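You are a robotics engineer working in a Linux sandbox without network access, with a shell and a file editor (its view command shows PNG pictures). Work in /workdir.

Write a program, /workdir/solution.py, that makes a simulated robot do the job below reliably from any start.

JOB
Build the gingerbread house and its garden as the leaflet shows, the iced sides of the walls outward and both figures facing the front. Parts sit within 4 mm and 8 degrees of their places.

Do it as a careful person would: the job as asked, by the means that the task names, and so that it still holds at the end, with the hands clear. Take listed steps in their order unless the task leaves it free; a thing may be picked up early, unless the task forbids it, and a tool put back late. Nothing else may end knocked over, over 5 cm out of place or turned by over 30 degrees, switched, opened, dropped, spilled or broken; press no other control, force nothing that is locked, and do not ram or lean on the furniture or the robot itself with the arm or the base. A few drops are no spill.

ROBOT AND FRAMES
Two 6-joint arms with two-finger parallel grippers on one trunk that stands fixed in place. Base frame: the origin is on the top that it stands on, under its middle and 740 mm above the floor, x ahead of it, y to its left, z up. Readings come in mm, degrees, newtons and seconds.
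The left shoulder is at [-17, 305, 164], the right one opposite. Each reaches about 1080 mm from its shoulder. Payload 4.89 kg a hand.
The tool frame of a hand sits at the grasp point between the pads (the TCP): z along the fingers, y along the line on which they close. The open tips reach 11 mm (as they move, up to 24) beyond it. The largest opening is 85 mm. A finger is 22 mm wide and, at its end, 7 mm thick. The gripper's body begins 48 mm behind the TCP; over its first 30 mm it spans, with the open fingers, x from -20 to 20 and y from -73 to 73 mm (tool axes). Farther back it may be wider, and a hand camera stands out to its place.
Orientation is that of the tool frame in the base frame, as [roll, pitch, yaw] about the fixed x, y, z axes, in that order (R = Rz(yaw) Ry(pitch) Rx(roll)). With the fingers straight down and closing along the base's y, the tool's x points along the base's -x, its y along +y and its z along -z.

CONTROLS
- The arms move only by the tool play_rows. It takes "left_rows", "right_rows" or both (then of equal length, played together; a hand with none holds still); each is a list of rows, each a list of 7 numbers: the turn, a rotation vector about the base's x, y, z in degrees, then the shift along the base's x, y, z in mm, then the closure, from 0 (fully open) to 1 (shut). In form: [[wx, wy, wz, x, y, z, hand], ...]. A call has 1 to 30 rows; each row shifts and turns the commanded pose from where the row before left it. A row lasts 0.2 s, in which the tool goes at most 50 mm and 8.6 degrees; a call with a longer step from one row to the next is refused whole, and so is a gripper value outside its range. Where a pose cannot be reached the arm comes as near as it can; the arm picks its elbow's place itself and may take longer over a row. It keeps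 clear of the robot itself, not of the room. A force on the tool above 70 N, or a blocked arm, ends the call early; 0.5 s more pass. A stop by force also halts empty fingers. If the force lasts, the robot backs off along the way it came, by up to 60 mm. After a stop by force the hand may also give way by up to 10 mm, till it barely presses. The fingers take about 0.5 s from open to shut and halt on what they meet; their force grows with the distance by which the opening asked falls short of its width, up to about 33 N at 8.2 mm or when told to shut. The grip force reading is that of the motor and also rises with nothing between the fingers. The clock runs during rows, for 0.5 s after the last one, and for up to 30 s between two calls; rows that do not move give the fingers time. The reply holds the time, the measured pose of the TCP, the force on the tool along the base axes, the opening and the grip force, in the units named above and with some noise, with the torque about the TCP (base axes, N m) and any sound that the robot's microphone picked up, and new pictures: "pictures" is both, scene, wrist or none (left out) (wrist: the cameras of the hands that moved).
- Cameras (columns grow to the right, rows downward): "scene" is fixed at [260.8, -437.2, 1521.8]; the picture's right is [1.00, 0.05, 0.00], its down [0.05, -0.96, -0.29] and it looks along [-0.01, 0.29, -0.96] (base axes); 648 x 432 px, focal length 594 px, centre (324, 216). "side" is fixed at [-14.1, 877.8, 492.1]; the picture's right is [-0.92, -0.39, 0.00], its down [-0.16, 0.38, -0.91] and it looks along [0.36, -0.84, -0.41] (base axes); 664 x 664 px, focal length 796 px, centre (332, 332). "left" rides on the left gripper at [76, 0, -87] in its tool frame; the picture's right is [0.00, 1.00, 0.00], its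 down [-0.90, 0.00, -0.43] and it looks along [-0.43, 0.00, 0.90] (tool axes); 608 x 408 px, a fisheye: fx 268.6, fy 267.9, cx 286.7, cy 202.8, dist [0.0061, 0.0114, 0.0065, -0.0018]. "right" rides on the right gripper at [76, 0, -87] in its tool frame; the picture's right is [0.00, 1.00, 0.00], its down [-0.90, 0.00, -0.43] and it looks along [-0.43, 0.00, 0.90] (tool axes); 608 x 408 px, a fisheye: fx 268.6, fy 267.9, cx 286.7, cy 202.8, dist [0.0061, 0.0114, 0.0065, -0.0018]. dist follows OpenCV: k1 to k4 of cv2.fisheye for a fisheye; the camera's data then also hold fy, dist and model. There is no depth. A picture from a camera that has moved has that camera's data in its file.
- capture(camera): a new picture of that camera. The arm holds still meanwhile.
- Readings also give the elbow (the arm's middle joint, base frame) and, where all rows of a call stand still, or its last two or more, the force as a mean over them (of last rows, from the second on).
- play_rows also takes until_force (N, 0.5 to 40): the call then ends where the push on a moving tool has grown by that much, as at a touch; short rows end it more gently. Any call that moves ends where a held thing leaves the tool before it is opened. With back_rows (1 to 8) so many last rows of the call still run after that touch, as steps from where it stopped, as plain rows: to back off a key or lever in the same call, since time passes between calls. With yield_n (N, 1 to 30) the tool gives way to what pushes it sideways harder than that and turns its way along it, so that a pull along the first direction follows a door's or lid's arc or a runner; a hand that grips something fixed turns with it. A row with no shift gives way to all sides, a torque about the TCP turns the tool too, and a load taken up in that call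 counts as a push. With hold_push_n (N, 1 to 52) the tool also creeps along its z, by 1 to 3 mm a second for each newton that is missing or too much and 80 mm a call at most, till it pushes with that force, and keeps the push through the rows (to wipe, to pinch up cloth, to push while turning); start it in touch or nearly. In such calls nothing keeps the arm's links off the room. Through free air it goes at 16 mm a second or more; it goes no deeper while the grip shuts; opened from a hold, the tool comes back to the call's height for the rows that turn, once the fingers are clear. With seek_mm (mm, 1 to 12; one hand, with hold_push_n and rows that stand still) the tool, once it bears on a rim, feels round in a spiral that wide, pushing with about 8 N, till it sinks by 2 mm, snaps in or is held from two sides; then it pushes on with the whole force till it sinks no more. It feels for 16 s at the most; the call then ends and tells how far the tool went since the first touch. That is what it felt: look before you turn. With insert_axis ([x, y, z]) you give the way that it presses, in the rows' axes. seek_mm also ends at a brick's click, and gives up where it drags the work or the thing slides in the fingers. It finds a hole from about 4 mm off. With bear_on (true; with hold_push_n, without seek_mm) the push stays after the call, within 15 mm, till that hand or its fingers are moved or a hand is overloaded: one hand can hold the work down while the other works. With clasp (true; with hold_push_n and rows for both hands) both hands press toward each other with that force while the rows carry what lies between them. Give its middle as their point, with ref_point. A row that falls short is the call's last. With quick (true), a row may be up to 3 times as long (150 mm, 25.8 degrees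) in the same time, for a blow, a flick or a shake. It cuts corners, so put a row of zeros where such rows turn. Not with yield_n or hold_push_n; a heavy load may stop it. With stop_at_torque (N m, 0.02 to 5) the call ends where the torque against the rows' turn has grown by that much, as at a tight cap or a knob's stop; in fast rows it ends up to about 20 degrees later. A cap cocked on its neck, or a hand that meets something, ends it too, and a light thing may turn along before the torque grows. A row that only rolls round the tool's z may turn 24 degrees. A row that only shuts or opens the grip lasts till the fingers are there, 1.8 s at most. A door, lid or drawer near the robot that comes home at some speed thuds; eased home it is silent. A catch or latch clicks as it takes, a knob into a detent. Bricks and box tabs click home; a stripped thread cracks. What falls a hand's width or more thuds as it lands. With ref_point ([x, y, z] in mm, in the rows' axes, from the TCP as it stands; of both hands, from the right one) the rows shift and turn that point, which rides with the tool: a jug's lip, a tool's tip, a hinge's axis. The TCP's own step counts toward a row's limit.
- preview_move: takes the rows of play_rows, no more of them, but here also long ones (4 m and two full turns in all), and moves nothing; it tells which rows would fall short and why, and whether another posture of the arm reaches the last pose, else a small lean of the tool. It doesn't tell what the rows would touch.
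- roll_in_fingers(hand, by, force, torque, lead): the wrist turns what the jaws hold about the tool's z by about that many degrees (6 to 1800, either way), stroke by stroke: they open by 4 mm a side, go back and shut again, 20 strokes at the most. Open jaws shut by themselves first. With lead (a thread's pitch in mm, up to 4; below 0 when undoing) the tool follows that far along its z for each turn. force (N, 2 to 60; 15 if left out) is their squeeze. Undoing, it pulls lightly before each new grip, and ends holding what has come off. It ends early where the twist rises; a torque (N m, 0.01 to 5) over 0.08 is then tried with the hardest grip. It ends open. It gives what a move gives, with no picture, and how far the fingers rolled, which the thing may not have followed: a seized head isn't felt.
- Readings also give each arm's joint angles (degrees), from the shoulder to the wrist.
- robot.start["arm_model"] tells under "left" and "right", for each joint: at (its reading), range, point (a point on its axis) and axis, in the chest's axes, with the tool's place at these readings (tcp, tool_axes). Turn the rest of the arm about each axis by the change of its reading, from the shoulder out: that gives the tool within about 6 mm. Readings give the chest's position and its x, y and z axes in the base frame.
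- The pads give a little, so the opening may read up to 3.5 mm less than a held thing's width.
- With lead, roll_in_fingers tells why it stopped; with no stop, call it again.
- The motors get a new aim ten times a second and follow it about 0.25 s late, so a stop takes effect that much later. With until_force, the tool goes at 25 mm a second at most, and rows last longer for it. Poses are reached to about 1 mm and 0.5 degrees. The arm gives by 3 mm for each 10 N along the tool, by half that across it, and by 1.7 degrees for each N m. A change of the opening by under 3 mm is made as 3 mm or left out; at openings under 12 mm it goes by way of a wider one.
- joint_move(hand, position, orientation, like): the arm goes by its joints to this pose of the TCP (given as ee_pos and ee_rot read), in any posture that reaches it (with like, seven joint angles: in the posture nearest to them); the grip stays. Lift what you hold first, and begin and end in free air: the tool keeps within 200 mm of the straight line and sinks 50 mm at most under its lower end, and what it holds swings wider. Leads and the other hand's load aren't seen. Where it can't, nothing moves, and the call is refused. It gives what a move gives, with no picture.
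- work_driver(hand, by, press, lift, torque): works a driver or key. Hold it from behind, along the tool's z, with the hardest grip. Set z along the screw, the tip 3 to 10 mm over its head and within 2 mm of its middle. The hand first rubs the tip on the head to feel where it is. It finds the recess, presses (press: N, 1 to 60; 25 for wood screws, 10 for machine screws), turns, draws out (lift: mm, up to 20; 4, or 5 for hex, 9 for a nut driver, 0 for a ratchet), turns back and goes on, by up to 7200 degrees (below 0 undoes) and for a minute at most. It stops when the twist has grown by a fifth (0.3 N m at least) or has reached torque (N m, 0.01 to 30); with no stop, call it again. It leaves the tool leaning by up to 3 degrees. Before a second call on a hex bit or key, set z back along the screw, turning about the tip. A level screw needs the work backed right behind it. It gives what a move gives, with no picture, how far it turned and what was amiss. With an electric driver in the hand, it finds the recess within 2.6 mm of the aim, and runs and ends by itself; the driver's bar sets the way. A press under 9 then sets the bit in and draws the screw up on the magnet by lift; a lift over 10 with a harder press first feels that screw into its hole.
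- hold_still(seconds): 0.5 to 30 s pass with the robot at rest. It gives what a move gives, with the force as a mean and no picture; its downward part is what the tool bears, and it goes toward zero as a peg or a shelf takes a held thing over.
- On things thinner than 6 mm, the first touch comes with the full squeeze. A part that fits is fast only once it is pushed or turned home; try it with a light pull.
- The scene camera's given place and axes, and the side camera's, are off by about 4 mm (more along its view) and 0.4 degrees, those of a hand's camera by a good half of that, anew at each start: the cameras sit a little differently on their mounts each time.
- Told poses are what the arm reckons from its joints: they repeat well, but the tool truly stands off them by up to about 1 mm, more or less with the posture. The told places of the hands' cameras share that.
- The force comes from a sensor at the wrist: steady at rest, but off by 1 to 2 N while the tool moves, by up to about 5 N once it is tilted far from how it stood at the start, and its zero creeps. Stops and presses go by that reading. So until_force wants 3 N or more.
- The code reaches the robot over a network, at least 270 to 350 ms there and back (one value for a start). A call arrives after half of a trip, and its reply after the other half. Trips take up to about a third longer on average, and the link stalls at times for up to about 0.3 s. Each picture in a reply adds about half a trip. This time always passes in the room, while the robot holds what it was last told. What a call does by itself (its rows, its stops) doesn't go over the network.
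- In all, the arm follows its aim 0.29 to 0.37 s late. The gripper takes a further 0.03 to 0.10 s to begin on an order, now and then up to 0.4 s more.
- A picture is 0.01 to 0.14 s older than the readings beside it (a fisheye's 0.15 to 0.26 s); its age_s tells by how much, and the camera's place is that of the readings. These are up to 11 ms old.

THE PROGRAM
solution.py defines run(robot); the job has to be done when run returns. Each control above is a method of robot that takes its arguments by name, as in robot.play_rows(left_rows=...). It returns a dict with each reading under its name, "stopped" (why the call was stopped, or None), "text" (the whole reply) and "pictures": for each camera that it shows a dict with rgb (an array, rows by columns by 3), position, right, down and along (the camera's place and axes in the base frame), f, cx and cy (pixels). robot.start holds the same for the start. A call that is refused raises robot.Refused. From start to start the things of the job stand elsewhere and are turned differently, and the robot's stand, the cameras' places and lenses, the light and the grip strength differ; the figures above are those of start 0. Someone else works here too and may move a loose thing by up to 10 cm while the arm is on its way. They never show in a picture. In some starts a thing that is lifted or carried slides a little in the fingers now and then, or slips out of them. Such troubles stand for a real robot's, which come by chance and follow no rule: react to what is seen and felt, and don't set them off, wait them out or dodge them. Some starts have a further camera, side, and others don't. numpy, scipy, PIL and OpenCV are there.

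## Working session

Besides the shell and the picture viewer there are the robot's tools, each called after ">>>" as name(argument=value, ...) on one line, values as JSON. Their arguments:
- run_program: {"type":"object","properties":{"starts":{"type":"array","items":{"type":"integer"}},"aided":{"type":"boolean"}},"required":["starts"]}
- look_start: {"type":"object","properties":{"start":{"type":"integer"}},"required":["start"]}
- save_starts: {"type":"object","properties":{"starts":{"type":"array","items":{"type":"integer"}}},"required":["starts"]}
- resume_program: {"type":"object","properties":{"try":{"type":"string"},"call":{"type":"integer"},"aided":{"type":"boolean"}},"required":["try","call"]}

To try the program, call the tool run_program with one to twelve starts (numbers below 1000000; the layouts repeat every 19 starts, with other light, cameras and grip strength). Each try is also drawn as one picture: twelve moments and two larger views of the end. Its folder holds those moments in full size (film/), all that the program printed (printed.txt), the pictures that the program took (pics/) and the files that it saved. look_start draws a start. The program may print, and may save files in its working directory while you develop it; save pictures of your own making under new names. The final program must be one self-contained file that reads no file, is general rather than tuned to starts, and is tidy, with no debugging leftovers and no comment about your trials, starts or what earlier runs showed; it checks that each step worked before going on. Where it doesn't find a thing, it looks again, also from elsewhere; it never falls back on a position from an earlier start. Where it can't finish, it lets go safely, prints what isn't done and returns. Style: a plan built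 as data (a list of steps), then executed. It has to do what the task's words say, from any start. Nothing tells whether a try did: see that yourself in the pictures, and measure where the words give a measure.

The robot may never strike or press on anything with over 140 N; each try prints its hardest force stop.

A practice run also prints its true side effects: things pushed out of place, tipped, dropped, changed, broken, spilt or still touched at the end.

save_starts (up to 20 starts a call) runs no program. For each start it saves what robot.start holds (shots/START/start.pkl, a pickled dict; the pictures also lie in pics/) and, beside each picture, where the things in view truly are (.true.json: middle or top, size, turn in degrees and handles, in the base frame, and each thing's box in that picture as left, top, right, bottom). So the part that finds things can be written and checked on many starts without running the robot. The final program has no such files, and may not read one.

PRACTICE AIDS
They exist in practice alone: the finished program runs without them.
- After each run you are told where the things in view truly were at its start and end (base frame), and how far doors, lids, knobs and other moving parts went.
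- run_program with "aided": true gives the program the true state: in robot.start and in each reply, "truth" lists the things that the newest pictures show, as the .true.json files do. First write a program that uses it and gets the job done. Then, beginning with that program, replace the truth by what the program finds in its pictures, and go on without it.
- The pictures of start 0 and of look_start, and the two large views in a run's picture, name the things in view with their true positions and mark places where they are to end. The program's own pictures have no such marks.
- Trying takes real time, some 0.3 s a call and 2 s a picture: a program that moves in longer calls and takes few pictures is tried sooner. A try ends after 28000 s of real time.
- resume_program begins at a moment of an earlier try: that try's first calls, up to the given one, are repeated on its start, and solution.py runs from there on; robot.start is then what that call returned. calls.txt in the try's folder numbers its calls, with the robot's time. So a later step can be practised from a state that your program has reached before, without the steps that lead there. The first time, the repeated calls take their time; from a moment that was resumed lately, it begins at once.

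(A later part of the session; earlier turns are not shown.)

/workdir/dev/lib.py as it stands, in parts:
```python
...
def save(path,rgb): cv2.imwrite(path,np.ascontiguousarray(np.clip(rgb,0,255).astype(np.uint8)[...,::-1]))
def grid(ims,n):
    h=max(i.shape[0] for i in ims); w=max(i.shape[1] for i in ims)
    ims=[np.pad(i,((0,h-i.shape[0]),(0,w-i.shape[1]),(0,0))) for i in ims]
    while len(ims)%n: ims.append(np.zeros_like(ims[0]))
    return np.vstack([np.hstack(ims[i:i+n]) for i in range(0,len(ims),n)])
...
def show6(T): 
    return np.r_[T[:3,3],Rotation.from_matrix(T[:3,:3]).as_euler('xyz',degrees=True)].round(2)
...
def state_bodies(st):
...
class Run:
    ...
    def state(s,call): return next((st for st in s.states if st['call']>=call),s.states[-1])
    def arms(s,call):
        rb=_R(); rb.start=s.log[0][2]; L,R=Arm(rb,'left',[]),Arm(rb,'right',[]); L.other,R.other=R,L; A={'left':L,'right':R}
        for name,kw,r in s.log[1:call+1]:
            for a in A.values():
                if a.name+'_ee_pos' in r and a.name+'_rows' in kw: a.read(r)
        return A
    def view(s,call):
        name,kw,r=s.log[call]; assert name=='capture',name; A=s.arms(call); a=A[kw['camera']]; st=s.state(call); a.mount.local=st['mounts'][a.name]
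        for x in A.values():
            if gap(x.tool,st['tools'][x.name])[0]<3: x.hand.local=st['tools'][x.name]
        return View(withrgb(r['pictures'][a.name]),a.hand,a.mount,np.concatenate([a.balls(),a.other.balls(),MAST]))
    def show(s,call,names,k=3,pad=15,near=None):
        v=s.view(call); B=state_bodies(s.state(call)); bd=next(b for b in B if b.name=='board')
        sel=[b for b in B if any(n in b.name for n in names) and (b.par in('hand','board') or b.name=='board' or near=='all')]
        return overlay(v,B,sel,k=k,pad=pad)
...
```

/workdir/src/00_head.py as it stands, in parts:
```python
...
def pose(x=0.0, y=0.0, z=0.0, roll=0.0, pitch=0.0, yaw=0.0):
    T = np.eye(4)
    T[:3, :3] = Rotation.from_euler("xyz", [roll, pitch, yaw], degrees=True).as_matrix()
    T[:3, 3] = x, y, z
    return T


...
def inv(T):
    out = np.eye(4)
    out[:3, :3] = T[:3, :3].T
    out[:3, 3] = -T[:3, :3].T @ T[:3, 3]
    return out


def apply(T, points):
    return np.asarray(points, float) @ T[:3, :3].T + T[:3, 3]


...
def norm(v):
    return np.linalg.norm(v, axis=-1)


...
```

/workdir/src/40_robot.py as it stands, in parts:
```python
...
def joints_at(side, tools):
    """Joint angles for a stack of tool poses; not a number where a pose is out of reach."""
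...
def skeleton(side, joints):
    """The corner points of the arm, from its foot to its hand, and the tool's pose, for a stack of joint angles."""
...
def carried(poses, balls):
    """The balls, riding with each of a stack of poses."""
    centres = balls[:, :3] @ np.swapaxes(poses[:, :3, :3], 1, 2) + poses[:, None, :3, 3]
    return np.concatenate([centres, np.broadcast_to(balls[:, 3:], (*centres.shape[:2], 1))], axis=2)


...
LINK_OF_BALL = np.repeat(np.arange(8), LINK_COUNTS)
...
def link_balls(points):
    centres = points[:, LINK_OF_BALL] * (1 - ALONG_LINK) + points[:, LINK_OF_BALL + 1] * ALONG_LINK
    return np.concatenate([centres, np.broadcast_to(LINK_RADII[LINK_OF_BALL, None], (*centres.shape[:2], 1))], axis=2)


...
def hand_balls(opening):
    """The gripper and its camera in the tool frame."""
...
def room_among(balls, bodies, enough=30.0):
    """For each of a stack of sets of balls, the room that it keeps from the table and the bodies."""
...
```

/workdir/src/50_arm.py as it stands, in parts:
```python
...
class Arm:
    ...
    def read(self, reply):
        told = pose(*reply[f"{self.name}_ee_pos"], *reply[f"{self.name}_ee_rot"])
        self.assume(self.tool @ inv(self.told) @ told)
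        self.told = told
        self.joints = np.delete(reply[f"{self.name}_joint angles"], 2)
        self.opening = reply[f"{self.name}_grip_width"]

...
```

View /workdir/tmp/a.png

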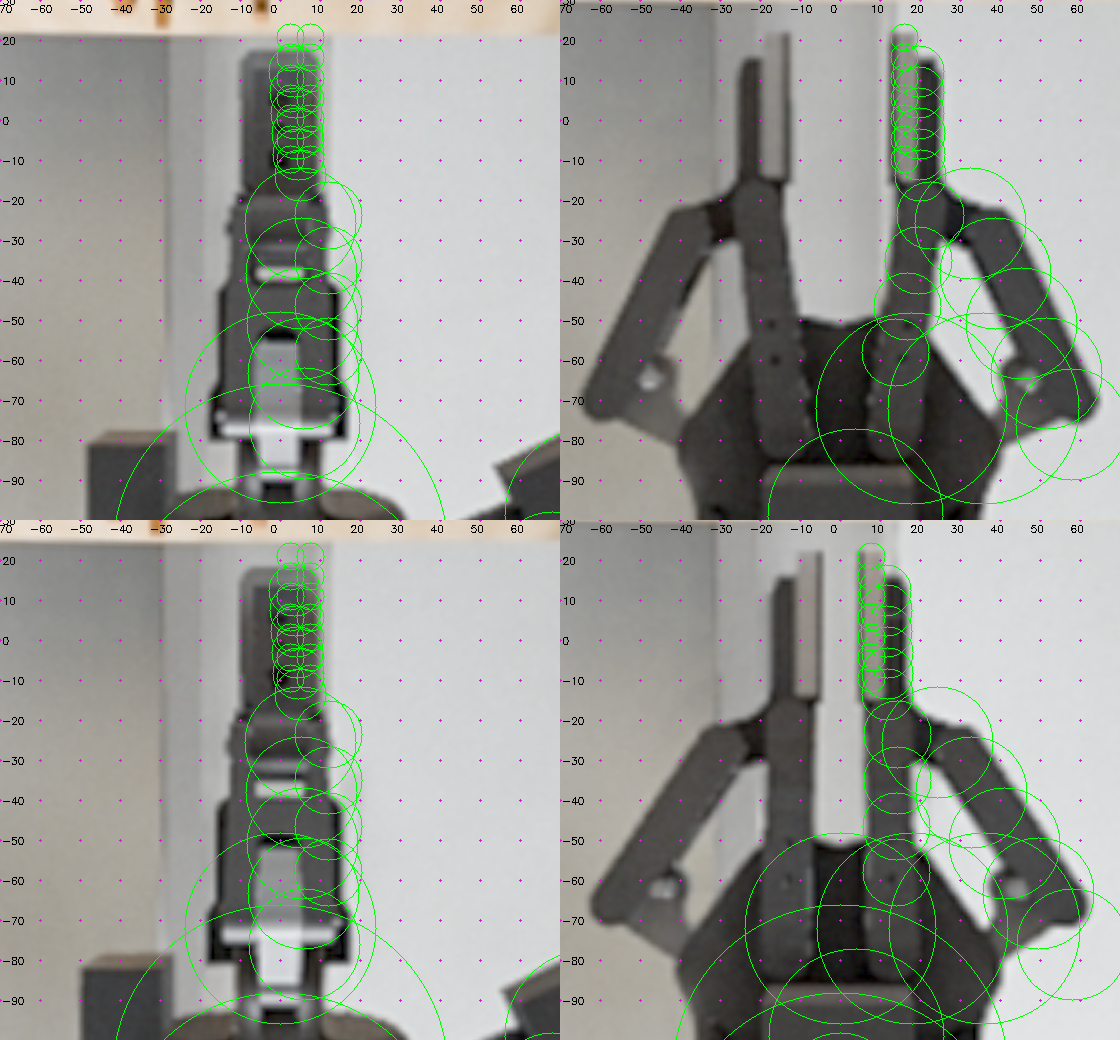

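```bash
cd /workdir && cat > dev/a1.py <<'EOF'
exec(open('/workdir/dev/lib.py').read())
R=Run('007_start0')
print(R.log[151][2]['truth'][1])
caps=[i for i,l in enumerate(R.log) if l[0]=='capture']; print(caps)
for i in caps:
    if i>140: print(i,[(np.round(t.get('centre',t.get('middle_mm',0)))) for t in R.log[i][2].get('truth',[]) if 'gable' in t['name']])
save('/workdir/tmp/a.png',grid([R.show(c,['gable'],k=2) for c in (39,40,97,98)],2))
EOF
python3 dev/a1.py
```

```text
{'name': 'gingerbread gable', 'centre': [277.0, 147.0, 64.0], 'size': [133.0, 7.0, 104.0], 'yaw': 175.0, 'tilt': 0, 'foot_top_z': [12.0, 116.0]}
[4, 6, 8, 10, 13, 15, 17, 20, 22, 24, 26, 28, 35, 37, 39, 40, 43, 44, 47, 48, 50, 52, 60, 62, 64, 67, 69, 71, 75, 77, 79, 82, 84, 86, 90, 92, 94, 95, 97, 98, 101, 102, 105, 106, 108, 110, 118, 120, 122, 123, 127, 128, 131, 133, 135, 139, 141, 143, 144, 147, 148, 151, 152, 154, 156, 164, 167, 169, 170, 175, 178, 180, 182, 185, 187, 189, 191, 193, 195, 197, 199]
141 [array([277., 147.,  64.]), array([269.,  53.,  64.])]
143 [array([277., 147.,  64.]), array([269.,  53.,  64.])]
144 [array([277., 147.,  64.]), array([269.,  53.,  64.])]
147 [array([277., 147.,  64.]), array([269.,  53.,  64.])]
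148 [array([277., 147.,  64.]), array([269.,  53.,  64.])]
151 [array([277., 147.,  64.]), array([269.,  53.,  64.])]
152 [array([277., 147.,  64.]), array([269.,  53.,  64.])]
154 [array([277., 147.,  64.]), array([268.,  33.,  68.])]
156 [array([277., 147.,  64.]), array([268.,  33.,  68.])]
164 [array([277., 147.,  64.]), array([268.,  33.,  68.])]
167 [array([277., 147.,  64.]), array([268.,  33.,  68.])]
169 [array([277., 147.,  64.]), array([268.,  33.,  68.])]
170 [array([277., 147.,  64.]), array([268.,  33.,  68.])]
175 [array([277., 147.,  64.]), array([268.,  33.,  68.])]
178 [array([277., 147.,  64.]), array([268.,  33.,  68.])]
180 [array([277., 147.,  64.]), array([268.,  33.,  68.])]
182 [array([277., 147.,  64.]), array([268.,  33.,  68.])]
185 [array([277., 147.,  64.]), array([268.,  33.,  68.])]
187 [array([277., 147.,  64.]), array([268.,  33.,  68.])]
189 [array([277., 147.,  64.]), array([268.,  33.,  68.])]
191 [array([277., 147.,  64.]), array([268.,  33.,  68.])]
193 [array([277., 147.,  64.]), array([268.,  33.,  68.])]
195 [array([277., 147.,  64.]), array([268.,  33.,  68.])]
197 [array([277., 147.,  64.]), array([268.,  33.,  68.])]
199 [array([277., 147.,  64.]), array([268.,  33.,  68.])]
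```

View /workdir/tmp/a.png

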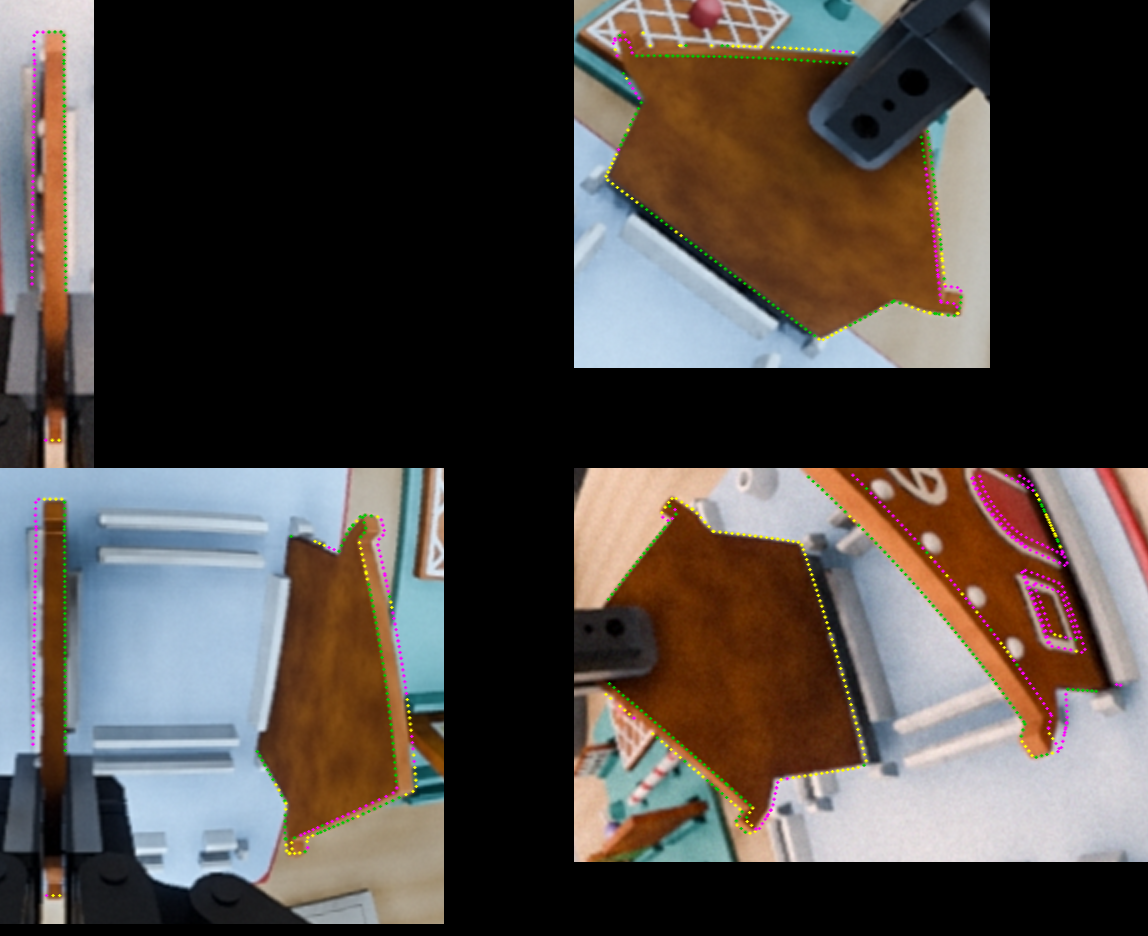

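```bash
cd /workdir && cat >> dev/lib.py <<'EOF'
def row_tools(T,rows):
    out=[]; T=T.copy()
    for row in rows:
        T=T.copy(); T[:3,:3]=Rotation.from_rotvec(row[:3],degrees=True).as_matrix()@T[:3,:3]; T[:3,3]+=row[3:6]; out.append(T)
    return np.array(out)
EOF
cat > dev/a2.py <<'EOF'
exec(open('/workdir/dev/lib.py').read())
R=Run('007_start0'); c=153
A=R.arms(c-1); a=A['right']; B=state_bodies(R.state(c-1)); kw=R.log[c][1]
T=row_tools(a.told,kw['right_rows']); print(show6(a.told),a.joints)
g=[b for b in B if b.name=='gable' and b.par=='board']
for t,row in zip(T[:12],kw['right_rows']):
    q=joints_at(-1,t); hb=carried(t[None],hand_balls(85)); lb=link_balls(skeleton(-1,q)[0])
    print(show6(t),q.round(0),[ (room_among(hb,[x],100).round(0),room_among(lb[:,LINK_OF_BALL>2],[x],100).round(0)) for x in g],row[6])
print(R.log[c][2]['text'][:900])
save('/workdir/tmp/a.png',grid([R.view(c).rgb for c in (148,152,151,154)],2))
EOF
python3 dev/a2.py
```

```text
[ 322.8   53.6   79.1 -144.2  -31.5  124.1] [34.8 31.5 91.8 83.4 64.4 70.9]
[ 323.37   50.91   81.55 -145.66  -32.24  126.01] [[35. 31. 92. 84. 65. 69.]] [(array([44.]), array([93.])), (array([20.]), array([85.]))] 0.7259259259259259
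[ 323.55   44.65   86.18 -149.12  -33.71  130.82] [[34. 29. 94. 85. 65. 65.]] [(array([48.]), array([99.])), (array([24.]), array([89.]))] 0.7259259259259259
[ 323.62   34.09   93.61 -155.18  -35.46  139.29] [[34. 27. 96. 86. 67. 59.]] [(array([56.]), array([100.])), (array([17.]), array([96.]))] 0.7259259259259259
[ 323.44   23.39  100.67 -161.44  -36.3   148.14] [[33. 25. 98. 88. 68. 52.]] [(array([62.]), array([100.])), (array([12.]), array([100.]))] 0.7259259259259259
[ 323.01   12.55  107.35 -167.6   -36.22  157.13] [[ 33.  22. 100.  89.  69.  46.]] [(array([67.]), array([100.])), (array([16.]), array([100.]))] 0.7259259259259259
[ 322.34    1.6   113.64 -173.4   -35.27  166.02] [[ 32.  20. 102.  91.  70.  39.]] [(array([76.]), array([100.])), (array([24.]), array([100.]))] 0.7259259259259259
[ 321.43   -9.45  119.53 -178.6   -33.55  174.6 ] [[ 32.  17. 104.  92.  72.  32.]] [(array([88.]), array([100.])), (array([28.]), array([100.]))] 0.7259259259259259
[ 320.3   -20.6   125.03  176.94  -31.19 -177.22] [[ 31.  15. 106.  94.  73.  25.]] [(array([100.]), array([100.])), (array([31.]), array([100.]))] 0.7259259259259259
[ 318.94  -31.83  130.12  173.31  -28.32 -169.49] [[ 31.  12. 108.  95.  74.  19.]] [(array([100.]), array([100.])), (array([34.]), array([100.]))] 0.7259259259259259
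[ 317.37  -43.12  134.8   170.52  -25.11 -162.18] [[ 30.   9. 110.  97.  75.  12.]] [(array([100.]), array([100.])), (array([41.]), array([100.]))] 0.7259259259259259
[ 315.6   -54.46  139.07  168.53  -21.68 -155.21] [[ 30.   7. 112.  99.  77.   5.]] [(array([100.]), array([100.])), (array([55.]), array([100.]))] 0.7259259259259259
[ 313.64  -65.85  142.91  167.31  -18.17 -148.5 ] [[ 29.   4. 114. 100.  78.  -2.]] [(array([100.]), array([100.])), (array([70.]), array([100.]))] 0.7259259259259259
time: 428.6
left_ee_pos: [228.1, 105.3, 117.3]
left_ee_rot: [179.8, -0.2, -94.9]
left_ft_force: [-1.2, 0.0, -0.8]
left_wrist_torque: [0.03, -0.17, 0.01]
left_grip_width: 16.0
left_grasp_force: 0.1
left_joint angles: [39.7, -12.9, 0.0, 136.8, 123.9, 89.7, 124.8]
left_elbow: [-16.8, 474.9, 578.0]
right_ee_pos: [289.7, -167.1, 158.6]
right_ee_rot: [179.9, -0.1, -89.6]
right_ft_force: [0.4, 0.4, 0.4]
right_wrist_torque: [-0.09, 0.08, 0.02]
right_grip_width: 23.1
right_grasp_force: 0.0
right_joint angles: [24.7, -19.4, 0.0, 134.1, 114.6, 90.0, -65.7]
right_elbow: [-70.9, -472.9, 565.1]
right joints allow a turn about the tool's z of: [240.0, -110.0]
chest position: [0.0, 0.1, 164.1]
chest axes: [[1.0, 0.0, 0.0], [0.0, 1.0, 0.0], [0.0, 0.0, 1.0]]
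```

View /workdir/tmp/a.png

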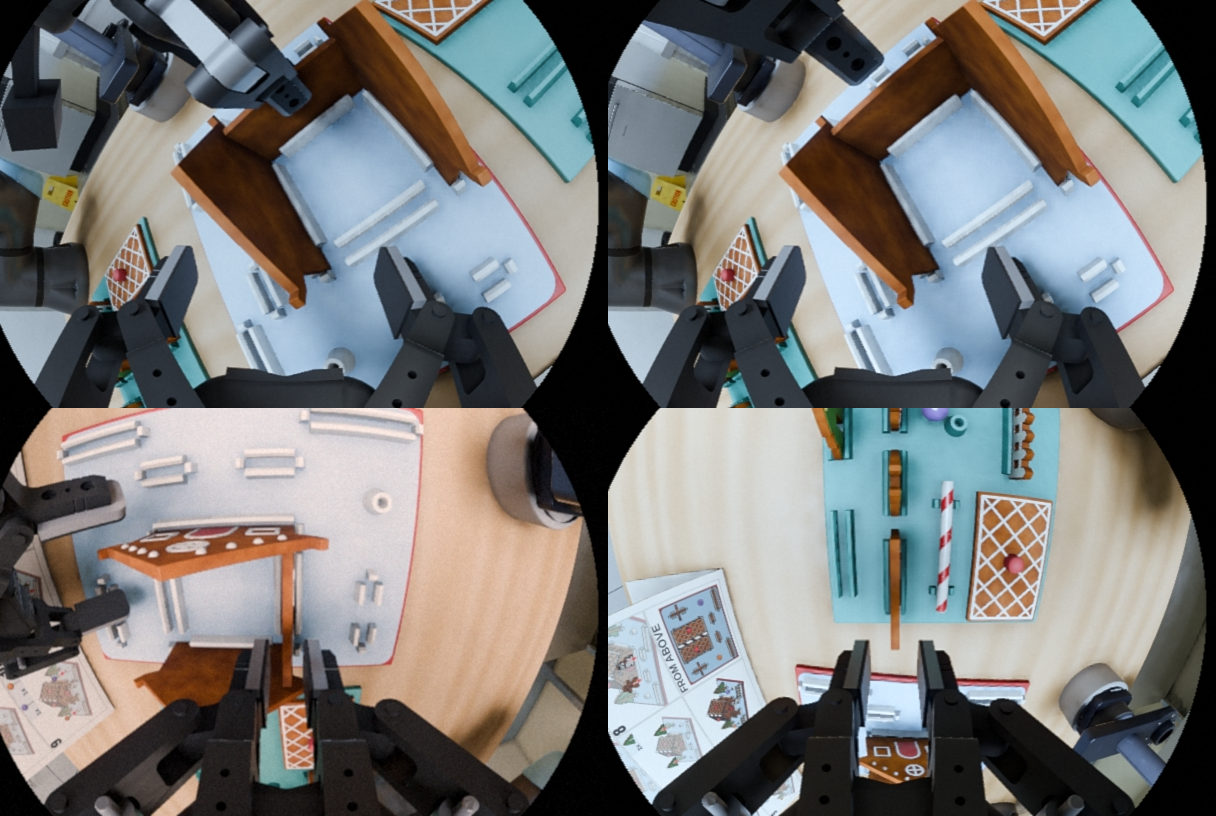

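```bash
cd /workdir && grep -v '\]        ' runs/007_start2/log.txt | cut -c1-200 | sed -n '58,125p'; echo; grep -v '\]        ' runs/007_start11/log.txt | cut -c1-200 | sed -n '44,110p'
```

```text
[134 p51 t398]    feel short 1.8
[136 p53 t398]    fit 2 board 0.88/2002 [-0.2  0.   0.  -0.   0.   0. ]; wall 0.58/85 [ 0.4  0.1 -0.  -0.2 -0.6  0. ]; gable 0.39/146 ; gable 0.58/543 ; wall 0.74/310  cpu 0.9
[140 p55 t405]    fit 2 board 0.90/2240 [ 0.2  0.2 -0.   0.  -0.   0. ]; wall 0.74/141 [0.4 0.6 0.  0.1 0.6 0.3] cpu 0.6
[140 p55 t405]   placed, off by [0.4 0.6 0.  0.1 0.6 0.3]
[140 p55 t405] STEP left roof panel 0
[140 p55 t405]   pick left roof panel [ 176.9 -123.8    6.6    0.5   -0.2  -94.6] tool in part [  -0.    -0.    33.5 -180.     0.  -150. ]
[143 p56 t419]    fit 1 tray 0.83/385 [ 0.3 -0.   0.   0.  -0.  -0. ]; roof panel 0.97/987 [ 0.  -0.6  1.4 -0.7  0.1 -0.2] cpu 0.3
[145 p57 t422]    fit 2 tray 0.78/719 [-0.   0.2  0.  -0.  -0.   0. ]; roof panel 0.95/2132 [-0.   0.1  0.2 -0.1  0.  -0. ] cpu 0.6
[147 p57 t429]    felt [-0.6, 0.0, 0.5]
[147 p57 t429]    feel short 0.4
[149 p57 t433]   picked, width 13.1
[154 p59 t447]    fit 2 board 0.89/1796 [-0.1  0.  -0.  -0.  -0.  -0.2]; roof panel 0.32/1550 [ 0.3 -0.9 -4.1  7.3  2.9 -2.2]; gable 0.43/108 ; gable 0.74/90 ; wall 0.66/166  cpu 1.2
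[154 p59 t447] SETBACK the roof panel does not sit in the fingers as it did
[160 p62 t464] survey lost ['wall'] cpu 11
[167 p65 t498] survey lost [] cpu 2
[167 p65 t498] STEP left roof panel 1
[172 p67 t509]    fit 2 board 0.89/1713 [-0.1  0.3  0.  -0.   0.  -0. ]; roof panel 0.26/1793 [-0.3 -0.3 -0.4  1.3  1.  -1. ]; gable 0.50/136 ; gable 0.66/97 ; wall 0.66/138  cpu 1.1
[172 p67 t509] SETBACK the roof panel does not sit in the fingers as it did
[179 p70 t531] survey lost [] cpu 2
[179 p70 t531] STEP left roof panel 2
[185 p72 t555]    fit 2 board 0.90/1694 [ 0.5  0.3 -0.  -0.   0.  -0.1]; roof panel 0.24/1826 [-0.3 -0.2 -0.1  0.1  0.4 -0.7]; gable 0.47/151 ; gable 0.68/95 ; wall 0.81/115  cpu 1.1
[185 p72 t555] SETBACK the roof panel does not sit in the fingers as it did
[192 p75 t578] survey lost [] cpu 2
[192 p75 t578] STEP right roof panel 0
[198 p77 t601]    fit 2 board 0.89/1843 [ 0.5  0.4 -0.  -0.  -0.   0. ]; roof panel 0.21/2042 [ 1.7 -0.4  0.3 -6.3 -2.8 -0.4]; gable 0.39/190 ; gable 0.41/158 ; wall 0.48/347  cpu 1.3
[198 p77 t601] SETBACK the roof panel does not sit in the fingers as it did
[205 p80 t624] survey lost [] cpu 2
[205 p80 t624] STEP right roof panel 1
[211 p82 t648]    fit 2 board 0.88/1589 [ 0.2  0.4 -0.   0.  -0.  -0.1]; roof panel 0.27/1860 [ 0.  -0.6 -2.1 -5.4 -2.3 -3.6]; gable 0.50/195 ; gable 0.44/112 ; wall 0.54/352  cpu 1.2
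[211 p82 t648] SETBACK the roof panel does not sit in the fingers as it did
[218 p85 t670] survey lost [] cpu 2
[218 p85 t670] STEP right roof panel 2
[220 p85 t683]    stopped: stopped in row 10 (left hand): the held thing left the tool; the commanded pose is now the measured one [0.4, 0.3, 0.6]
[220 p85 t683]     heard: thud
[220 p85 t683] SETBACK the roof panel has slipped out of the fingers
[230 p89 t709] survey lost ['roof panel'] cpu 8
[239 p93 t743] survey lost ['roof panel'] cpu 7
[245 p96 t763] survey lost ['roof panel'] cpu 6
[254 p100 t793] survey lost ['roof panel'] cpu 8
[254 p100 t793] SETBACK not found: roof panel
[254 p100 t793] Traceback (most recent call last):
  File "solution.py", line 1528, in run
    builder.carry_out(step, attempt)
    ~~~~~~~~~~~~~~~~~^^^^^^^^^^^^^^^
  File "solution.py", line 1572, in g
    r = f(self, *a, **k)
  File "solution.py", line 1509, in carry_out
    self.set_down(arm, step)
    ~~~~~~~~~~~~~^^^^^^^^^^^
  File "solution.py", line 1572, in g
    r = f(self, *a, **k)
  File "solution.py", line 1469, in set_down
    arm.travel(raised(tool_for(step.way[0]), LIFT))
    ~~~~~~~~~~^^^^^^^^^^^^^^^^^^^^^^^^^^^^^^^^^^^^^
  File "solution.py", line 1179, in travel
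    self.arrive(skeleton(self.side, rows)[1])
    ~~~~~~~~~~~^^^^^^^^^^^^^^^^^^^^^^^^^^^^^^
  File "solution.py", line 1114, in arrive
    stopped = self.play(tools)
  File "solution.py", line 1108, in play
    raise Setback(f"the {self.load.name} has slipped out of the fingers")
<run_path>.Setback: the roof panel has slipped out of the fingers

During handling of the above exception, another exception occurred:

Traceback (most recent call last):
  File "solution.py", line 1599, in run
    _run(REC)

[102 p40 t288]   placed, off by [-0.7 -0.2 -0.6  0.2  0.1  0.2]
[102 p40 t288] STEP right wall 0
[102 p40 t288]   pick right wall [ 334.3 -171.9    8.3    0.     0.1  -89.3] tool in part [  0.   -0.   59.9 180.    0.   -0. ]
[104 p41 t295]    fit 1 tray 0.74/573 [ 0.3  0.2 -0.  -0.  -0.   0. ]; wall 0.87/82 [-0.2  0.1 -0.   0.3  0.3  0.2] cpu 0.2
[106 p42 t298]    fit 2 tray 0.73/1167 [-0.2 -0.2 -0.  -0.   0.   0. ]; wall 0.86/190 [-0.2  0.  -0.   0.   0.4 -0.2] cpu 0.3
[108 p42 t304]    felt [0.0, 0.8, 0.1]
[108 p42 t304]    feel short 0.7
[110 p42 t308]   picked, width 5.2
[116 p44 t325]    fit 2 board 0.89/2154 [ 0.2 -0.2 -0.   0.   0.   0.1]; wall 0.55/151 [ 0.1  0.2  1.3 -0.2 -0.8  0.3]; gable 0.36/366 ; gable 0.66/177 ; wall 0.33/307  cpu 0.9
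[119 p46 t328]    fit 2 board 0.89/2116 [-0.1 -0.   0.   0.   0.   0. ]; wall 0.56/157 [-0.4 -0.  -0.8 -0.   1.1  0.1]; gable 0.35/387 ; gable 0.64/170 ; wall 0.35/310  cpu 0.8
[121 p46 t339]    stopped: stopped in row 30 (right hand): the force on the tool changed by as much as was asked; the commanded pose now lies on the row's line, as far along as the tool got [-0.2, 1.1
[121 p46 t339]    feel short 1.7
[123 p48 t339]    fit 2 board 0.81/1783 [ 0.1 -0.1  0.   0.   0.  -0. ]; wall 0.58/100 [ 1.6 -0.   0.5 -0.  -1.1 -0. ]; gable 0.07/521 ; gable 0.56/158 ; wall 0.37/308  cpu 0.9
[127 p50 t346]    fit 2 board 0.81/2123 [-0.  0. -0.  0. -0.  0.]; wall 0.57/153 [-1.8 -0.  -0.3 -0.   1.3  0.1]; gable 0.03/389 ; gable 0.64/170 ; wall 0.35/310  cpu 0.9
[129 p50 t357]    stopped: stopped in row 30 (right hand): the force on the tool changed by as much as was asked; the commanded pose now lies on the row's line, as far along as the tool got [0.0, 0.4,
[129 p50 t357]    feel short 1.9
[131 p52 t357]    fit 2 board 0.73/1809 [-0.  -0.1  0.   0.   0.   0. ]; wall 0.51/107 [ 1.7  0.   0.2 -0.  -1.1 -0. ]; gable 0.04/523 ; gable 0.51/159 ; wall 0.37/307  cpu 0.9
[135 p54 t365]    fit 2 board 0.82/2047 [-0.1  0.1  0.  -0.   0.   0. ]; wall 0.56/153 [-1.5 -0.  -0.7  0.1  0.7  0.1]; gable 0.03/386 ; gable 0.62/170 ; wall 0.35/311  cpu 0.9
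[137 p54 t376]    stopped: stopped in row 30 (right hand): the force on the tool changed by as much as was asked; the commanded pose now lies on the row's line, as far along as the tool got [-0.7, 0.6
[137 p54 t376]    feel short 1.4
[139 p56 t376]    fit 2 board 0.74/1783 [ 0.2 -0.1  0.   0.  -0.  -0. ]; wall 0.48/98 [ 1.3 -0.   0.7 -0.1 -0.6 -0.2]; gable 0.06/526 ; gable 0.47/159 ; wall 0.38/307  cpu 0.9
[139 p56 t376] SETBACK the wall does not sit in the fingers as it did
[149 p60 t407] survey lost [] cpu 11
[149 p60 t407] STEP right wall 1
[155 p62 t437]    fit 2 board 0.80/2232 [-0.4 -0.4  0.   0.   0.   0. ]; wall 0.55/158 [-1.4  0.  -3.7 -0.  -0.1  0. ]; gable 0.14/330 ; gable 0.67/179 ; wall 0.30/329  cpu 0.9
[158 p64 t440]    fit 2 board 0.79/2271 [-0.   0.2  0.   0.   0.   0. ]; wall 0.55/158 [-0.8 -0.1 -0.5  0.   1.4  0.1]; gable 0.15/346 ; gable 0.67/172 ; wall 0.30/332  cpu 0.9
[160 p64 t451]    stopped: stopped in row 30 (right hand): the force on the tool changed by as much as was asked; the commanded pose now lies on the row's line, as far along as the tool got [-0.1, 1.7
[160 p64 t451]    feel short 2.0
[162 p66 t451]    fit 2 board 0.75/1952 [ 0.2 -0.3  0.   0.   0.  -0. ]; wall 0.45/139 [ 1.7  0.   0.4 -0.1 -1.2 -0.1]; gable 0.10/476 ; gable 0.56/162 ; wall 0.34/357  cpu 0.9
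[162 p66 t451] SETBACK the wall does not sit in the fingers as it did
[173 p70 t484] survey lost [] cpu 3
[173 p70 t484] STEP right wall 2
[179 p72 t506]    fit 2 board 0.80/2323 [ 0.1 -0.5  0.   0.  -0.   0.1]; wall 0.58/156 [ -1.4   0.1 -11.6  -0.2   0.5  -0.3]; gable 0.14/329 ; gable 0.65/184 ; wall 0.31/329  cpu 0.9
[182 p74 t509]    fit 2 board 0.79/2188 [ 0.   0.1  0.   0.  -0.   0. ]; wall 0.58/153 [-0.9 -0.1 -0.6 -0.2  1.5 -0.2]; gable 0.14/328 ; gable 0.65/178 ; wall 0.32/329  cpu 0.8
[185 p76 t513]    fit 2 board 0.79/2190 [-0.1 -0.1  0.   0.   0.  -0. ]; wall 0.60/155 [ 0.2 -0.1 -0.1 -0.1 -0.1  0. ]; gable 0.15/233 ; gable 0.64/178 ; wall 0.32/329  cpu 0.8
[187 p76 t524]    stopped: stopped in row 30 (right hand): the force on the tool changed by as much as was asked; the commanded pose now lies on the row's line, as far along as the tool got [0.0, 1.1,
[187 p76 t524]    feel short 1.7
[189 p78 t524]    fit 2 board 0.74/2015 [ 0.2 -0.2 -0.   0.   0.  -0. ]; wall 0.65/138 [-1.5  0.1  1.7 -0.   1.7 -0.2]; gable 0.11/338 ; gable 0.56/153 ; wall 0.35/353  cpu 0.8
[193 p80 t531]    fit 2 board 0.79/2109 [-0.  0.  0.  0. -0.  0.]; wall 0.59/155 [ 1.4 -0.1 -1.7 -0.  -1.5  0.1]; gable 0.16/225 ; gable 0.64/175 ; wall 0.33/329  cpu 0.8
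[193 p80 t531] SETBACK the wall does not go into its place
[203 p84 t563] survey lost [] cpu 3
[203 p84 t563] STEP left roof panel 0
[207 p85 t581] SETBACK the left hand finds no place to look from
[216 p89 t618] survey lost [] cpu 11
[216 p89 t618] STEP left roof panel 1
[220 p90 t644] SETBACK the left hand finds no place to look from
[229 p94 t681] survey lost [] cpu 3
[229 p94 t681] STEP left roof panel 2
[233 p95 t700] SETBACK there is no free way for the left arm
[236 p96 t714]    stopped: stopped in row 21 (right hand): the held thing left the tool; the commanded pose is now the measured one [0.0, 0.9, 0.1]
[236 p96 t714]     heard: thud
[236 p96 t714] SETBACK the wall has slipped out of the fingers
[236 p96 t714] Traceback (most recent call last):
  File "solution.py", line 1528, in run
    builder.carry_out(step, attempt)
    ~~~~~~~~~~~~~~~~~^^^^^^^^^^^^^^^
  File "solution.py", line 1572, in g
    r = f(self, *a, **k)
  File "solution.py", line 1509, in carry_out
    self.set_down(arm, step)
    ~~~~~~~~~~~~~^^^^^^^^^^^
  File "solution.py", line 1572, in g
    r = f(self, *a, **k)
  File "solution.py", line 1475, in set_down
    views.append(self.watch(observer, points, [view.camera[:3, 3] for view in views], part, stroke))
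                 ~~~~~~~~~~^^^^^^^^^^^^^^^^^^^^^^^^^^^^^^^^^^^^^^^^^^^^^^^^^^^^^^^^^^^^^^^^^^^^^^^^
  File "solution.py", line 1346, in watch
```

```bash
cd /workdir && cat > dev/a3.py <<'EOF'
exec(open('/workdir/dev/lib.py').read())
def held(run,hand,name,a,b):
    R=Run(run); T=None
    for i,(n,kw,r) in enumerate(R.log):
        if hand+'_ee_pos' in r: T=pose(*r[hand+'_ee_pos'],*r[hand+'_ee_rot']); w=r[hand+'_grip_width']; f=r[hand+'_grasp_force']
        if n=='capture' and a<=i<=b:
            c=[t for t in r['truth'] if name in t['name']]
            if not c: continue
            t=min(c,key=lambda t:norm(np.array(t['centre'])-T[:3,3]))
            print(i,r.get('time'),kw['camera'][0],'intool',apply(inv(T),t['centre']).round(1),'yaw',t['yaw'],'tilt',t['tilt'],'tool',show6(T).round(0),w,f, [(x['centre'],x['tilt']) for x in r['truth'] if 'gable' in x['name'] and x['tilt']] or '')
held('007_start2','left','roof',143,220)
held('007_start11','right','wall',104,236)
EOF
python3 dev/a3.py | cut -c1-200
```

```text
143 None l intool [  0.6  -0.7 110. ] yaw -95.0 tilt 0 tool [ 176. -123.  130.  180.    0.  116.] 32.8 0.0 
145 None l intool [ 1.7  0.2 57.4] yaw -95.0 tilt 0 tool [ 176. -124.   77.  180.    0.  115.] 32.8 0.1 
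152 None l intool [-1.  -0.3 24.8] yaw 178.0 tilt 40 tool [294. 159. 143. 144.  19.  25.] 12.8 28.8 
154 None r intool [-1.  -0.4 24.9] yaw 178.0 tilt 40 tool [294. 159. 143. 144.  19.  25.] 12.8 28.2 
156 None r intool [-1.  -0.4 24.9] yaw 178.0 tilt 40 tool [294. 159. 143. 144.  19.  25.] 12.8 29.1 
158 None r intool [-1.  -0.4 24.9] yaw 178.0 tilt 40 tool [294. 159. 143. 144.  19.  25.] 12.8 29.0 
160 None r intool [-1.  -0.3 25. ] yaw 178.0 tilt 40 tool [294. 159. 143. 144.  19.  25.] 12.8 29.0 
163 None r intool [-1.  -0.4 24.9] yaw 178.0 tilt 40 tool [294. 159. 143. 144.  19.  25.] 12.8 28.8 
165 None r intool [-1.  -0.4 24.9] yaw 178.0 tilt 40 tool [294. 159. 143. 144.  19.  25.] 12.8 29.1 
167 None r intool [-1.  -0.4 24.9] yaw 178.0 tilt 40 tool [294. 159. 143. 144.  19.  25.] 12.8 28.8 
170 None l intool [-0.5 -0.3 25.4] yaw 177.0 tilt 33 tool [295. 157. 149. 153.  19.  28.] 12.8 28.9 
172 None r intool [-0.6 -0.3 25.5] yaw 177.0 tilt 33 tool [295. 157. 149. 153.  19.  28.] 12.8 29.0 
174 None r intool [-0.5 -0.3 25.4] yaw 177.0 tilt 33 tool [295. 157. 149. 153.  19.  28.] 12.8 28.6 
176 None r intool [-0.5 -0.3 25.4] yaw 177.0 tilt 33 tool [295. 157. 149. 153.  19.  28.] 12.8 28.6 
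179 None r intool [ 0.2 -0.7 25.9] yaw -35.0 tilt 0 tool [ 330.  600.  400. -180.    0. -180.] 12.8 28.8 
183 None l intool [-1.  -0.6 25. ] yaw 177.0 tilt 32 tool [296. 157. 150. 154.  19.  28.] 12.8 28.5 
185 None r intool [-0.9 -0.7 25.1] yaw 177.0 tilt 32 tool [296. 157. 150. 154.  19.  28.] 12.8 29.1 
187 None r intool [-0.9 -0.7 25.1] yaw 177.0 tilt 32 tool [296. 157. 150. 154.  19.  28.] 12.8 28.7 
189 None r intool [-0.9 -0.7 25.1] yaw 177.0 tilt 32 tool [296. 157. 150. 154.  19.  28.] 12.8 28.5 
192 None r intool [ 0.2 -0.7 25.1] yaw -36.0 tilt 0 tool [ 329.  600.  400. -180.   -0.  180.] 12.8 29.2 
196 None l intool [ 0.9  0.4 25.1] yaw -5.0 tilt 32 tool [ 292.   47.  150.  155.   20. -151.] 12.8 28.8 
198 None r intool [ 1.   0.3 25.2] yaw -5.0 tilt 32 tool [ 292.   47.  151.  155.   20. -151.] 12.8 28.4 
200 None r intool [ 0.9  0.4 25.1] yaw -5.0 tilt 32 tool [ 292.   47.  150.  155.   20. -151.] 12.8 29.1 
203 None r intool [-0.3 -0.1 25.7] yaw -38.0 tilt 1 tool [ 330.  599.  401.  180.   -0. -180.] 12.8 29.0 
205 None r intool [-0.3 -0.1 25.7] yaw -38.0 tilt 1 tool [ 330.  599.  401.  180.   -0. -180.] 12.8 28.4 
209 None l intool [ 0.4  0.2 28.2] yaw -4.0 tilt 37 tool [ 292.   44.  148.  148.   22. -152.] 12.5 29.1 
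211 None r intool [ 0.4  0.2 28.2] yaw -4.0 tilt 37 tool [ 292.   44.  148.  148.   22. -152.] 12.5 29.4 
213 None r intool [ 0.4  0.2 28.2] yaw -4.0 tilt 37 tool [ 292.   44.  148.  148.   22. -152.] 12.5 28.8 
216 None r intool [ 0.  -0.6 28.6] yaw -40.0 tilt 1 tool [ 330.  600.  400.  180.   -0. -180.] 12.5 28.5 
218 None r intool [ 0.1 -0.5 28.4] yaw -40.0 tilt 1 tool [ 330.  600.  400.  180.   -0. -180.] 12.5 28.9 
104 None r intool [ -0.2   1.  122.4] yaw -89.0 tilt 0 tool [ 335. -172.  158. -180.   -0.  -89.] 23.9 0.0 
106 None r intool [-0.4 -0.5 67.8] yaw -89.0 tilt 0 tool [ 333. -173.  104. -180.    1.  -89.] 23.9 0.1 
114 None r intool [ 0.7 -0.6 31.3] yaw -3.0 tilt 1 tool [ 328.    2.  160. -180.   -0.   -3.] 5.2 28.4 
116 None l intool [ 0.7 -0.6 31.4] yaw -3.0 tilt 1 tool [ 328.    2.  160. -180.   -0.   -3.] 5.2 28.3 
118 None r intool [ 1.1 -0.1 32.1] yaw -3.0 tilt 0 tool [ 328.    3.  145. -180.    0.   -3.] 5.2 28.6 
119 None l intool [ 1.1 -0.1 32.1] yaw -3.0 tilt 0 tool [ 328.    3.  145. -180.    0.   -3.] 5.2 28.6 
122 None r intool [ 0.4 -0.3 31.6] yaw -3.0 tilt 1 tool [ 328.    2.   73. -180.   -1.   -3.] 5.2 27.8 [([389.0, 48.0, 63.0], 12)]
123 None l intool [ 0.4 -0.3 31.6] yaw -3.0 tilt 1 tool [ 328.    2.   73. -180.   -1.   -3.] 5.2 27.8 [([389.0, 48.0, 63.0], 12)]
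126 None r intool [ 0.7  0.4 31.4] yaw -2.0 tilt 1 tool [ 328.    2.  145. -179.    1.   -3.] 5.2 28.0 [([393.0, 48.0, 62.0], 18)]
127 None l intool [ 0.7  0.4 31.4] yaw -2.0 tilt 1 tool [ 328.    2.  145. -179.    1.   -3.] 5.2 28.0 [([393.0, 48.0, 62.0], 18)]
130 None r intool [ 1.   0.2 31.5] yaw -3.0 tilt 1 tool [ 328.    3.   72. -179.   -1.   -3.] 5.2 28.6 [([393.0, 48.0, 62.0], 18)]
131 None l intool [ 1.   0.2 31.5] yaw -3.0 tilt 1 tool [ 328.    3.   72. -179.   -1.   -3.] 5.2 28.6 [([393.0, 48.0, 62.0], 18)]
134 None r intool [ 0.9 -0.1 31.1] yaw -3.0 tilt 1 tool [ 327.    2.  145. -179.    0.   -3.] 5.2 28.6 [([393.0, 48.0, 62.0], 18)]
135 None l intool [ 0.9 -0.1 31.1] yaw -3.0 tilt 1 tool [ 327.    2.  145. -179.    0.   -3.] 5.2 28.6 [([393.0, 48.0, 62.0], 18)]
138 None r intool [ 0.8 -0.2 31.6] yaw -3.0 tilt 1 tool [ 328.    2.   73. -179.   -0.   -3.] 5.2 28.7 [([393.0, 48.0, 62.0], 17)]
139 None l intool [ 0.8 -0.2 31.6] yaw -3.0 tilt 1 tool [ 328.    2.   73. -179.   -0.   -3.] 5.2 28.7 [([393.0, 48.0, 62.0], 18)]
142 None l intool [ 0.7 -0.3 31.6] yaw -3.0 tilt 1 tool [ 328.    2.  118. -179.   -0.   -3.] 5.2 28.7 [([393.0, 48.0, 62.0], 18)]
145 None l intool [ 0.7 -0.5 35.7] yaw -180.0 tilt 0 tool [ 331. -600.  401.  180.    0.  180.] 5.2 28.1 [([393.0, 48.0, 62.0], 18)]
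147 None l intool [ 0.7 -0.5 35.7] yaw -180.0 tilt 0 tool [ 331. -600.  401.  180.    0.  180.] 5.2 28.0 [([393.0, 48.0, 62.0], 18)]
149 None l intool [ 0.8 -0.4 35.4] yaw -180.0 tilt 0 tool [ 331. -600.  400.  180.    0.  180.] 5.2 28.9 [([393.0, 48.0, 62.0], 18)]
152 None r intool [ 0.6  0.3 35.8] yaw -3.0 tilt 1 tool [ 328.    2.  160. -179.   -0.   -3.] 5.2 28.5 [([393.0, 48.0, 62.0], 18)]
155 None l intool [ 0.6  0.3 35.8] yaw -3.0 tilt 1 tool [ 328.    2.  160. -179.   -0.   -3.] 5.2 28.3 [([393.0, 48.0, 62.0], 18)]
157 None r intool [ 0.2  0.2 35.5] yaw -3.0 tilt 1 tool [ 329.    3.  148. -179.    0.   -3.] 5.2 29.1 [([393.0, 48.0, 62.0], 18)]
158 None l intool [ 0.2  0.2 35.5] yaw -3.0 tilt 1 tool [ 329.    3.  148. -179.    0.   -3.] 5.2 29.1 [([393.0, 48.0, 62.0], 18)]
161 None r intool [ 0.7 -0.3 35.7] yaw -3.0 tilt 1 tool [ 328.    2.   77. -179.   -1.   -3.] 5.2 28.9 [([392.0, 48.0, 63.0], 16)]
162 None l intool [ 0.7 -0.3 35.7] yaw -3.0 tilt 1 tool [ 328.    2.   77. -179.   -1.   -3.] 5.2 28.9 [([392.0, 48.0, 63.0], 16)]
165 None l intool [ 0.4 -0.2 36.2] yaw -3.0 tilt 1 tool [ 328.    2.  121. -179.   -1.   -3.] 5.2 28.5 [([393.0, 48.0, 62.0], 18)]
169 None l intool [-0.3  0.3 47.2] yaw -180.0 tilt 0 tool [ 330. -600.  400.  180.    0.  180.] 5.2 28.5 [([393.0, 48.0, 62.0], 18)]
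171 None l intool [-0.3  0.3 47.2] yaw -180.0 tilt 0 tool [ 330. -600.  400.  180.    0. -180.] 5.2 28.5 [([393.0, 48.0, 62.0], 18)]
173 None l intool [-0.3  0.3 47.2] yaw -180.0 tilt 0 tool [ 330. -600.  400.  180.    0. -180.] 5.2 28.8 [([393.0, 48.0, 62.0], 18)]
176 None r intool [ 0.5 -0.5 47.8] yaw -2.0 tilt 1 tool [ 328.    3.  164. -179.    0.   -3.] 5.2 28.8 [([393.0, 48.0, 62.0], 18)]
179 None l intool [ 0.5 -0.5 47.8] yaw -2.0 tilt 1 tool [ 328.    3.  164. -179.    0.   -3.] 5.2 27.7 [([393.0, 48.0, 62.0], 18)]
181 None r intool [-0.3 -0.2 47.7] yaw -2.0 tilt 1 tool [ 328.    2.  161. -179.   -0.   -2.] 5.2 29.3 [([393.0, 48.0, 62.0], 18)]
182 None l intool [-0.3 -0.2 47.7] yaw -2.0 tilt 1 tool [ 328.    2.  161. -179.   -0.   -2.] 5.2 29.3 [([393.0, 48.0, 62.0], 18)]
184 None r intool [-0.2  0.1 47.2] yaw -2.0 tilt 2 tool [ 328.    2.  160. -179.   -2.   -2.] 5.2 29.1 [([393.0, 48.0, 62.0], 18)]
185 None l intool [-0.2  0.1 47.2] yaw -2.0 tilt 2 tool [ 328.    2.  160. -179.   -2.   -2.] 5.2 29.1 [([393.0, 48.0, 62.0], 18)]
188 None r intool [ 0.5 -0.2 47.3] yaw -2.0 tilt 2 tool [ 327.    2.   88. -179.   -2.   -3.] 5.2 28.7 [([393.0, 48.0, 62.0], 18)]
189 None l intool [ 0.5 -0.2 47.3] yaw -2.0 tilt 2 tool [ 327.    2.   88. -179.   -2.   -3.] 5.2 28.7 [([393.0, 48.0, 62.0], 18)]
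192 None r intool [-0.1 -0.4 48. ] yaw -2.0 tilt 3 tool [ 327.    2.  160. -179.   -3.   -2.] 5.2 29.0 [([393.0, 48.0, 62.0], 18)]
193 None l intool [-0.1 -0.4 48. ] yaw -2.0 tilt 3 tool [ 327.    2.  160. -179.   -3.   -2.] 5.2 29.0 [([393.0, 48.0, 62.0], 18)]
196 None l intool [ 0.2  0.6 47.7] yaw -2.0 tilt 3 tool [ 327.    2.  205. -179.   -3.   -2.] 5.2 28.2 [([393.0, 48.0, 62.0], 18)]
199 None l intool [-0.1 -0.3 47.8] yaw 180.0 tilt 0 tool [ 330. -601.  400.  180.   -0.  180.] 5.2 28.1 [([393.0, 48.0, 62.0], 18)]
201 None l intool [-0.1 -0.4 47.8] yaw 180.0 tilt 0 tool [ 330. -601.  400.  180.   -0.  180.] 5.2 28.6 [([393.0, 48.0, 62.0], 18)]
203 None l intool [-0.1 -0.3 47.8] yaw 180.0 tilt 0 tool [ 330. -601.  400.  180.   -0.  180.] 5.2 29.0 [([393.0, 48.0, 62.0], 18)]
207 None r intool [ 0.4  0.1 47.2] yaw 177.0 tilt 41 tool [ 335.  134.  174. -139.   -1.  177.] 5.2 28.6 [([393.0, 48.0, 62.0], 18)]
209 None l intool [ 0.4  0.2 47.2] yaw 177.0 tilt 41 tool [ 335.  134.  175. -139.   -1.  177.] 5.2 28.2 [([393.0, 48.0, 62.0], 18)]
212 None l intool [ 0.3 -0.1 47.6] yaw -180.0 tilt 0 tool [ 330. -600.  400. -180.    0. -180.] 5.2 28.1 [([393.0, 48.0, 62.0], 18)]
214 None l intool [ 0.2 -0.1 47.6] yaw -180.0 tilt 0 tool [ 330. -600.  400. -180.    0. -180.] 5.2 28.2 [([393.0, 48.0, 62.0], 18)]
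216 None l intool [ 0.2 -0.1 47.6] yaw -180.0 tilt 0 tool [ 330. -600.  400. -180.    0. -180.] 5.2 29.0 [([393.0, 48.0, 62.0], 18)]
220 None r intool [ 0.6  0.6 47.4] yaw 177.0 tilt 41 tool [ 335.  134.  174. -139.   -1.  176.] 5.2 28.8 [([393.0, 48.0, 62.0], 18)]
222 None l intool [ 0.6  0.6 47.4] yaw 177.0 tilt 41 tool [ 335.  134.  174. -139.   -1.  176.] 5.2 28.9 [([393.0, 48.0, 62.0], 18)]
225 None l intool [-0.1 -0.1 47.4] yaw -180.0 tilt 0 tool [ 330. -600.  400. -180.    0. -180.] 5.2 28.1 [([393.0, 48.0, 62.0], 18)]
227 None l intool [-0.2 -0.1 47.4] yaw -180.0 tilt 0 tool [ 330. -600.  400. -180.    0. -180.] 5.2 28.5 [([393.0, 48.0, 62.0], 18)]
229 None l intool [-0.1 -0.1 47.4] yaw -180.0 tilt 0 tool [ 330. -600.  400. -180.    0. -180.] 5.2 28.4 [([393.0, 48.0, 62.0], 18)]
233 None r intool [-0.1  0.6 47.6] yaw 177.0 tilt 41 tool [ 336.  134.  175. -138.   -1.  176.] 5.2 28.3 [([393.0, 48.0, 62.0], 18)]
235 None l intool [-0.2  0.6 47.7] yaw 177.0 tilt 41 tool [ 336.  134.  175. -138.   -1.  176.] 5.2 28.2 [([393.0, 48.0, 62.0], 18)]
```

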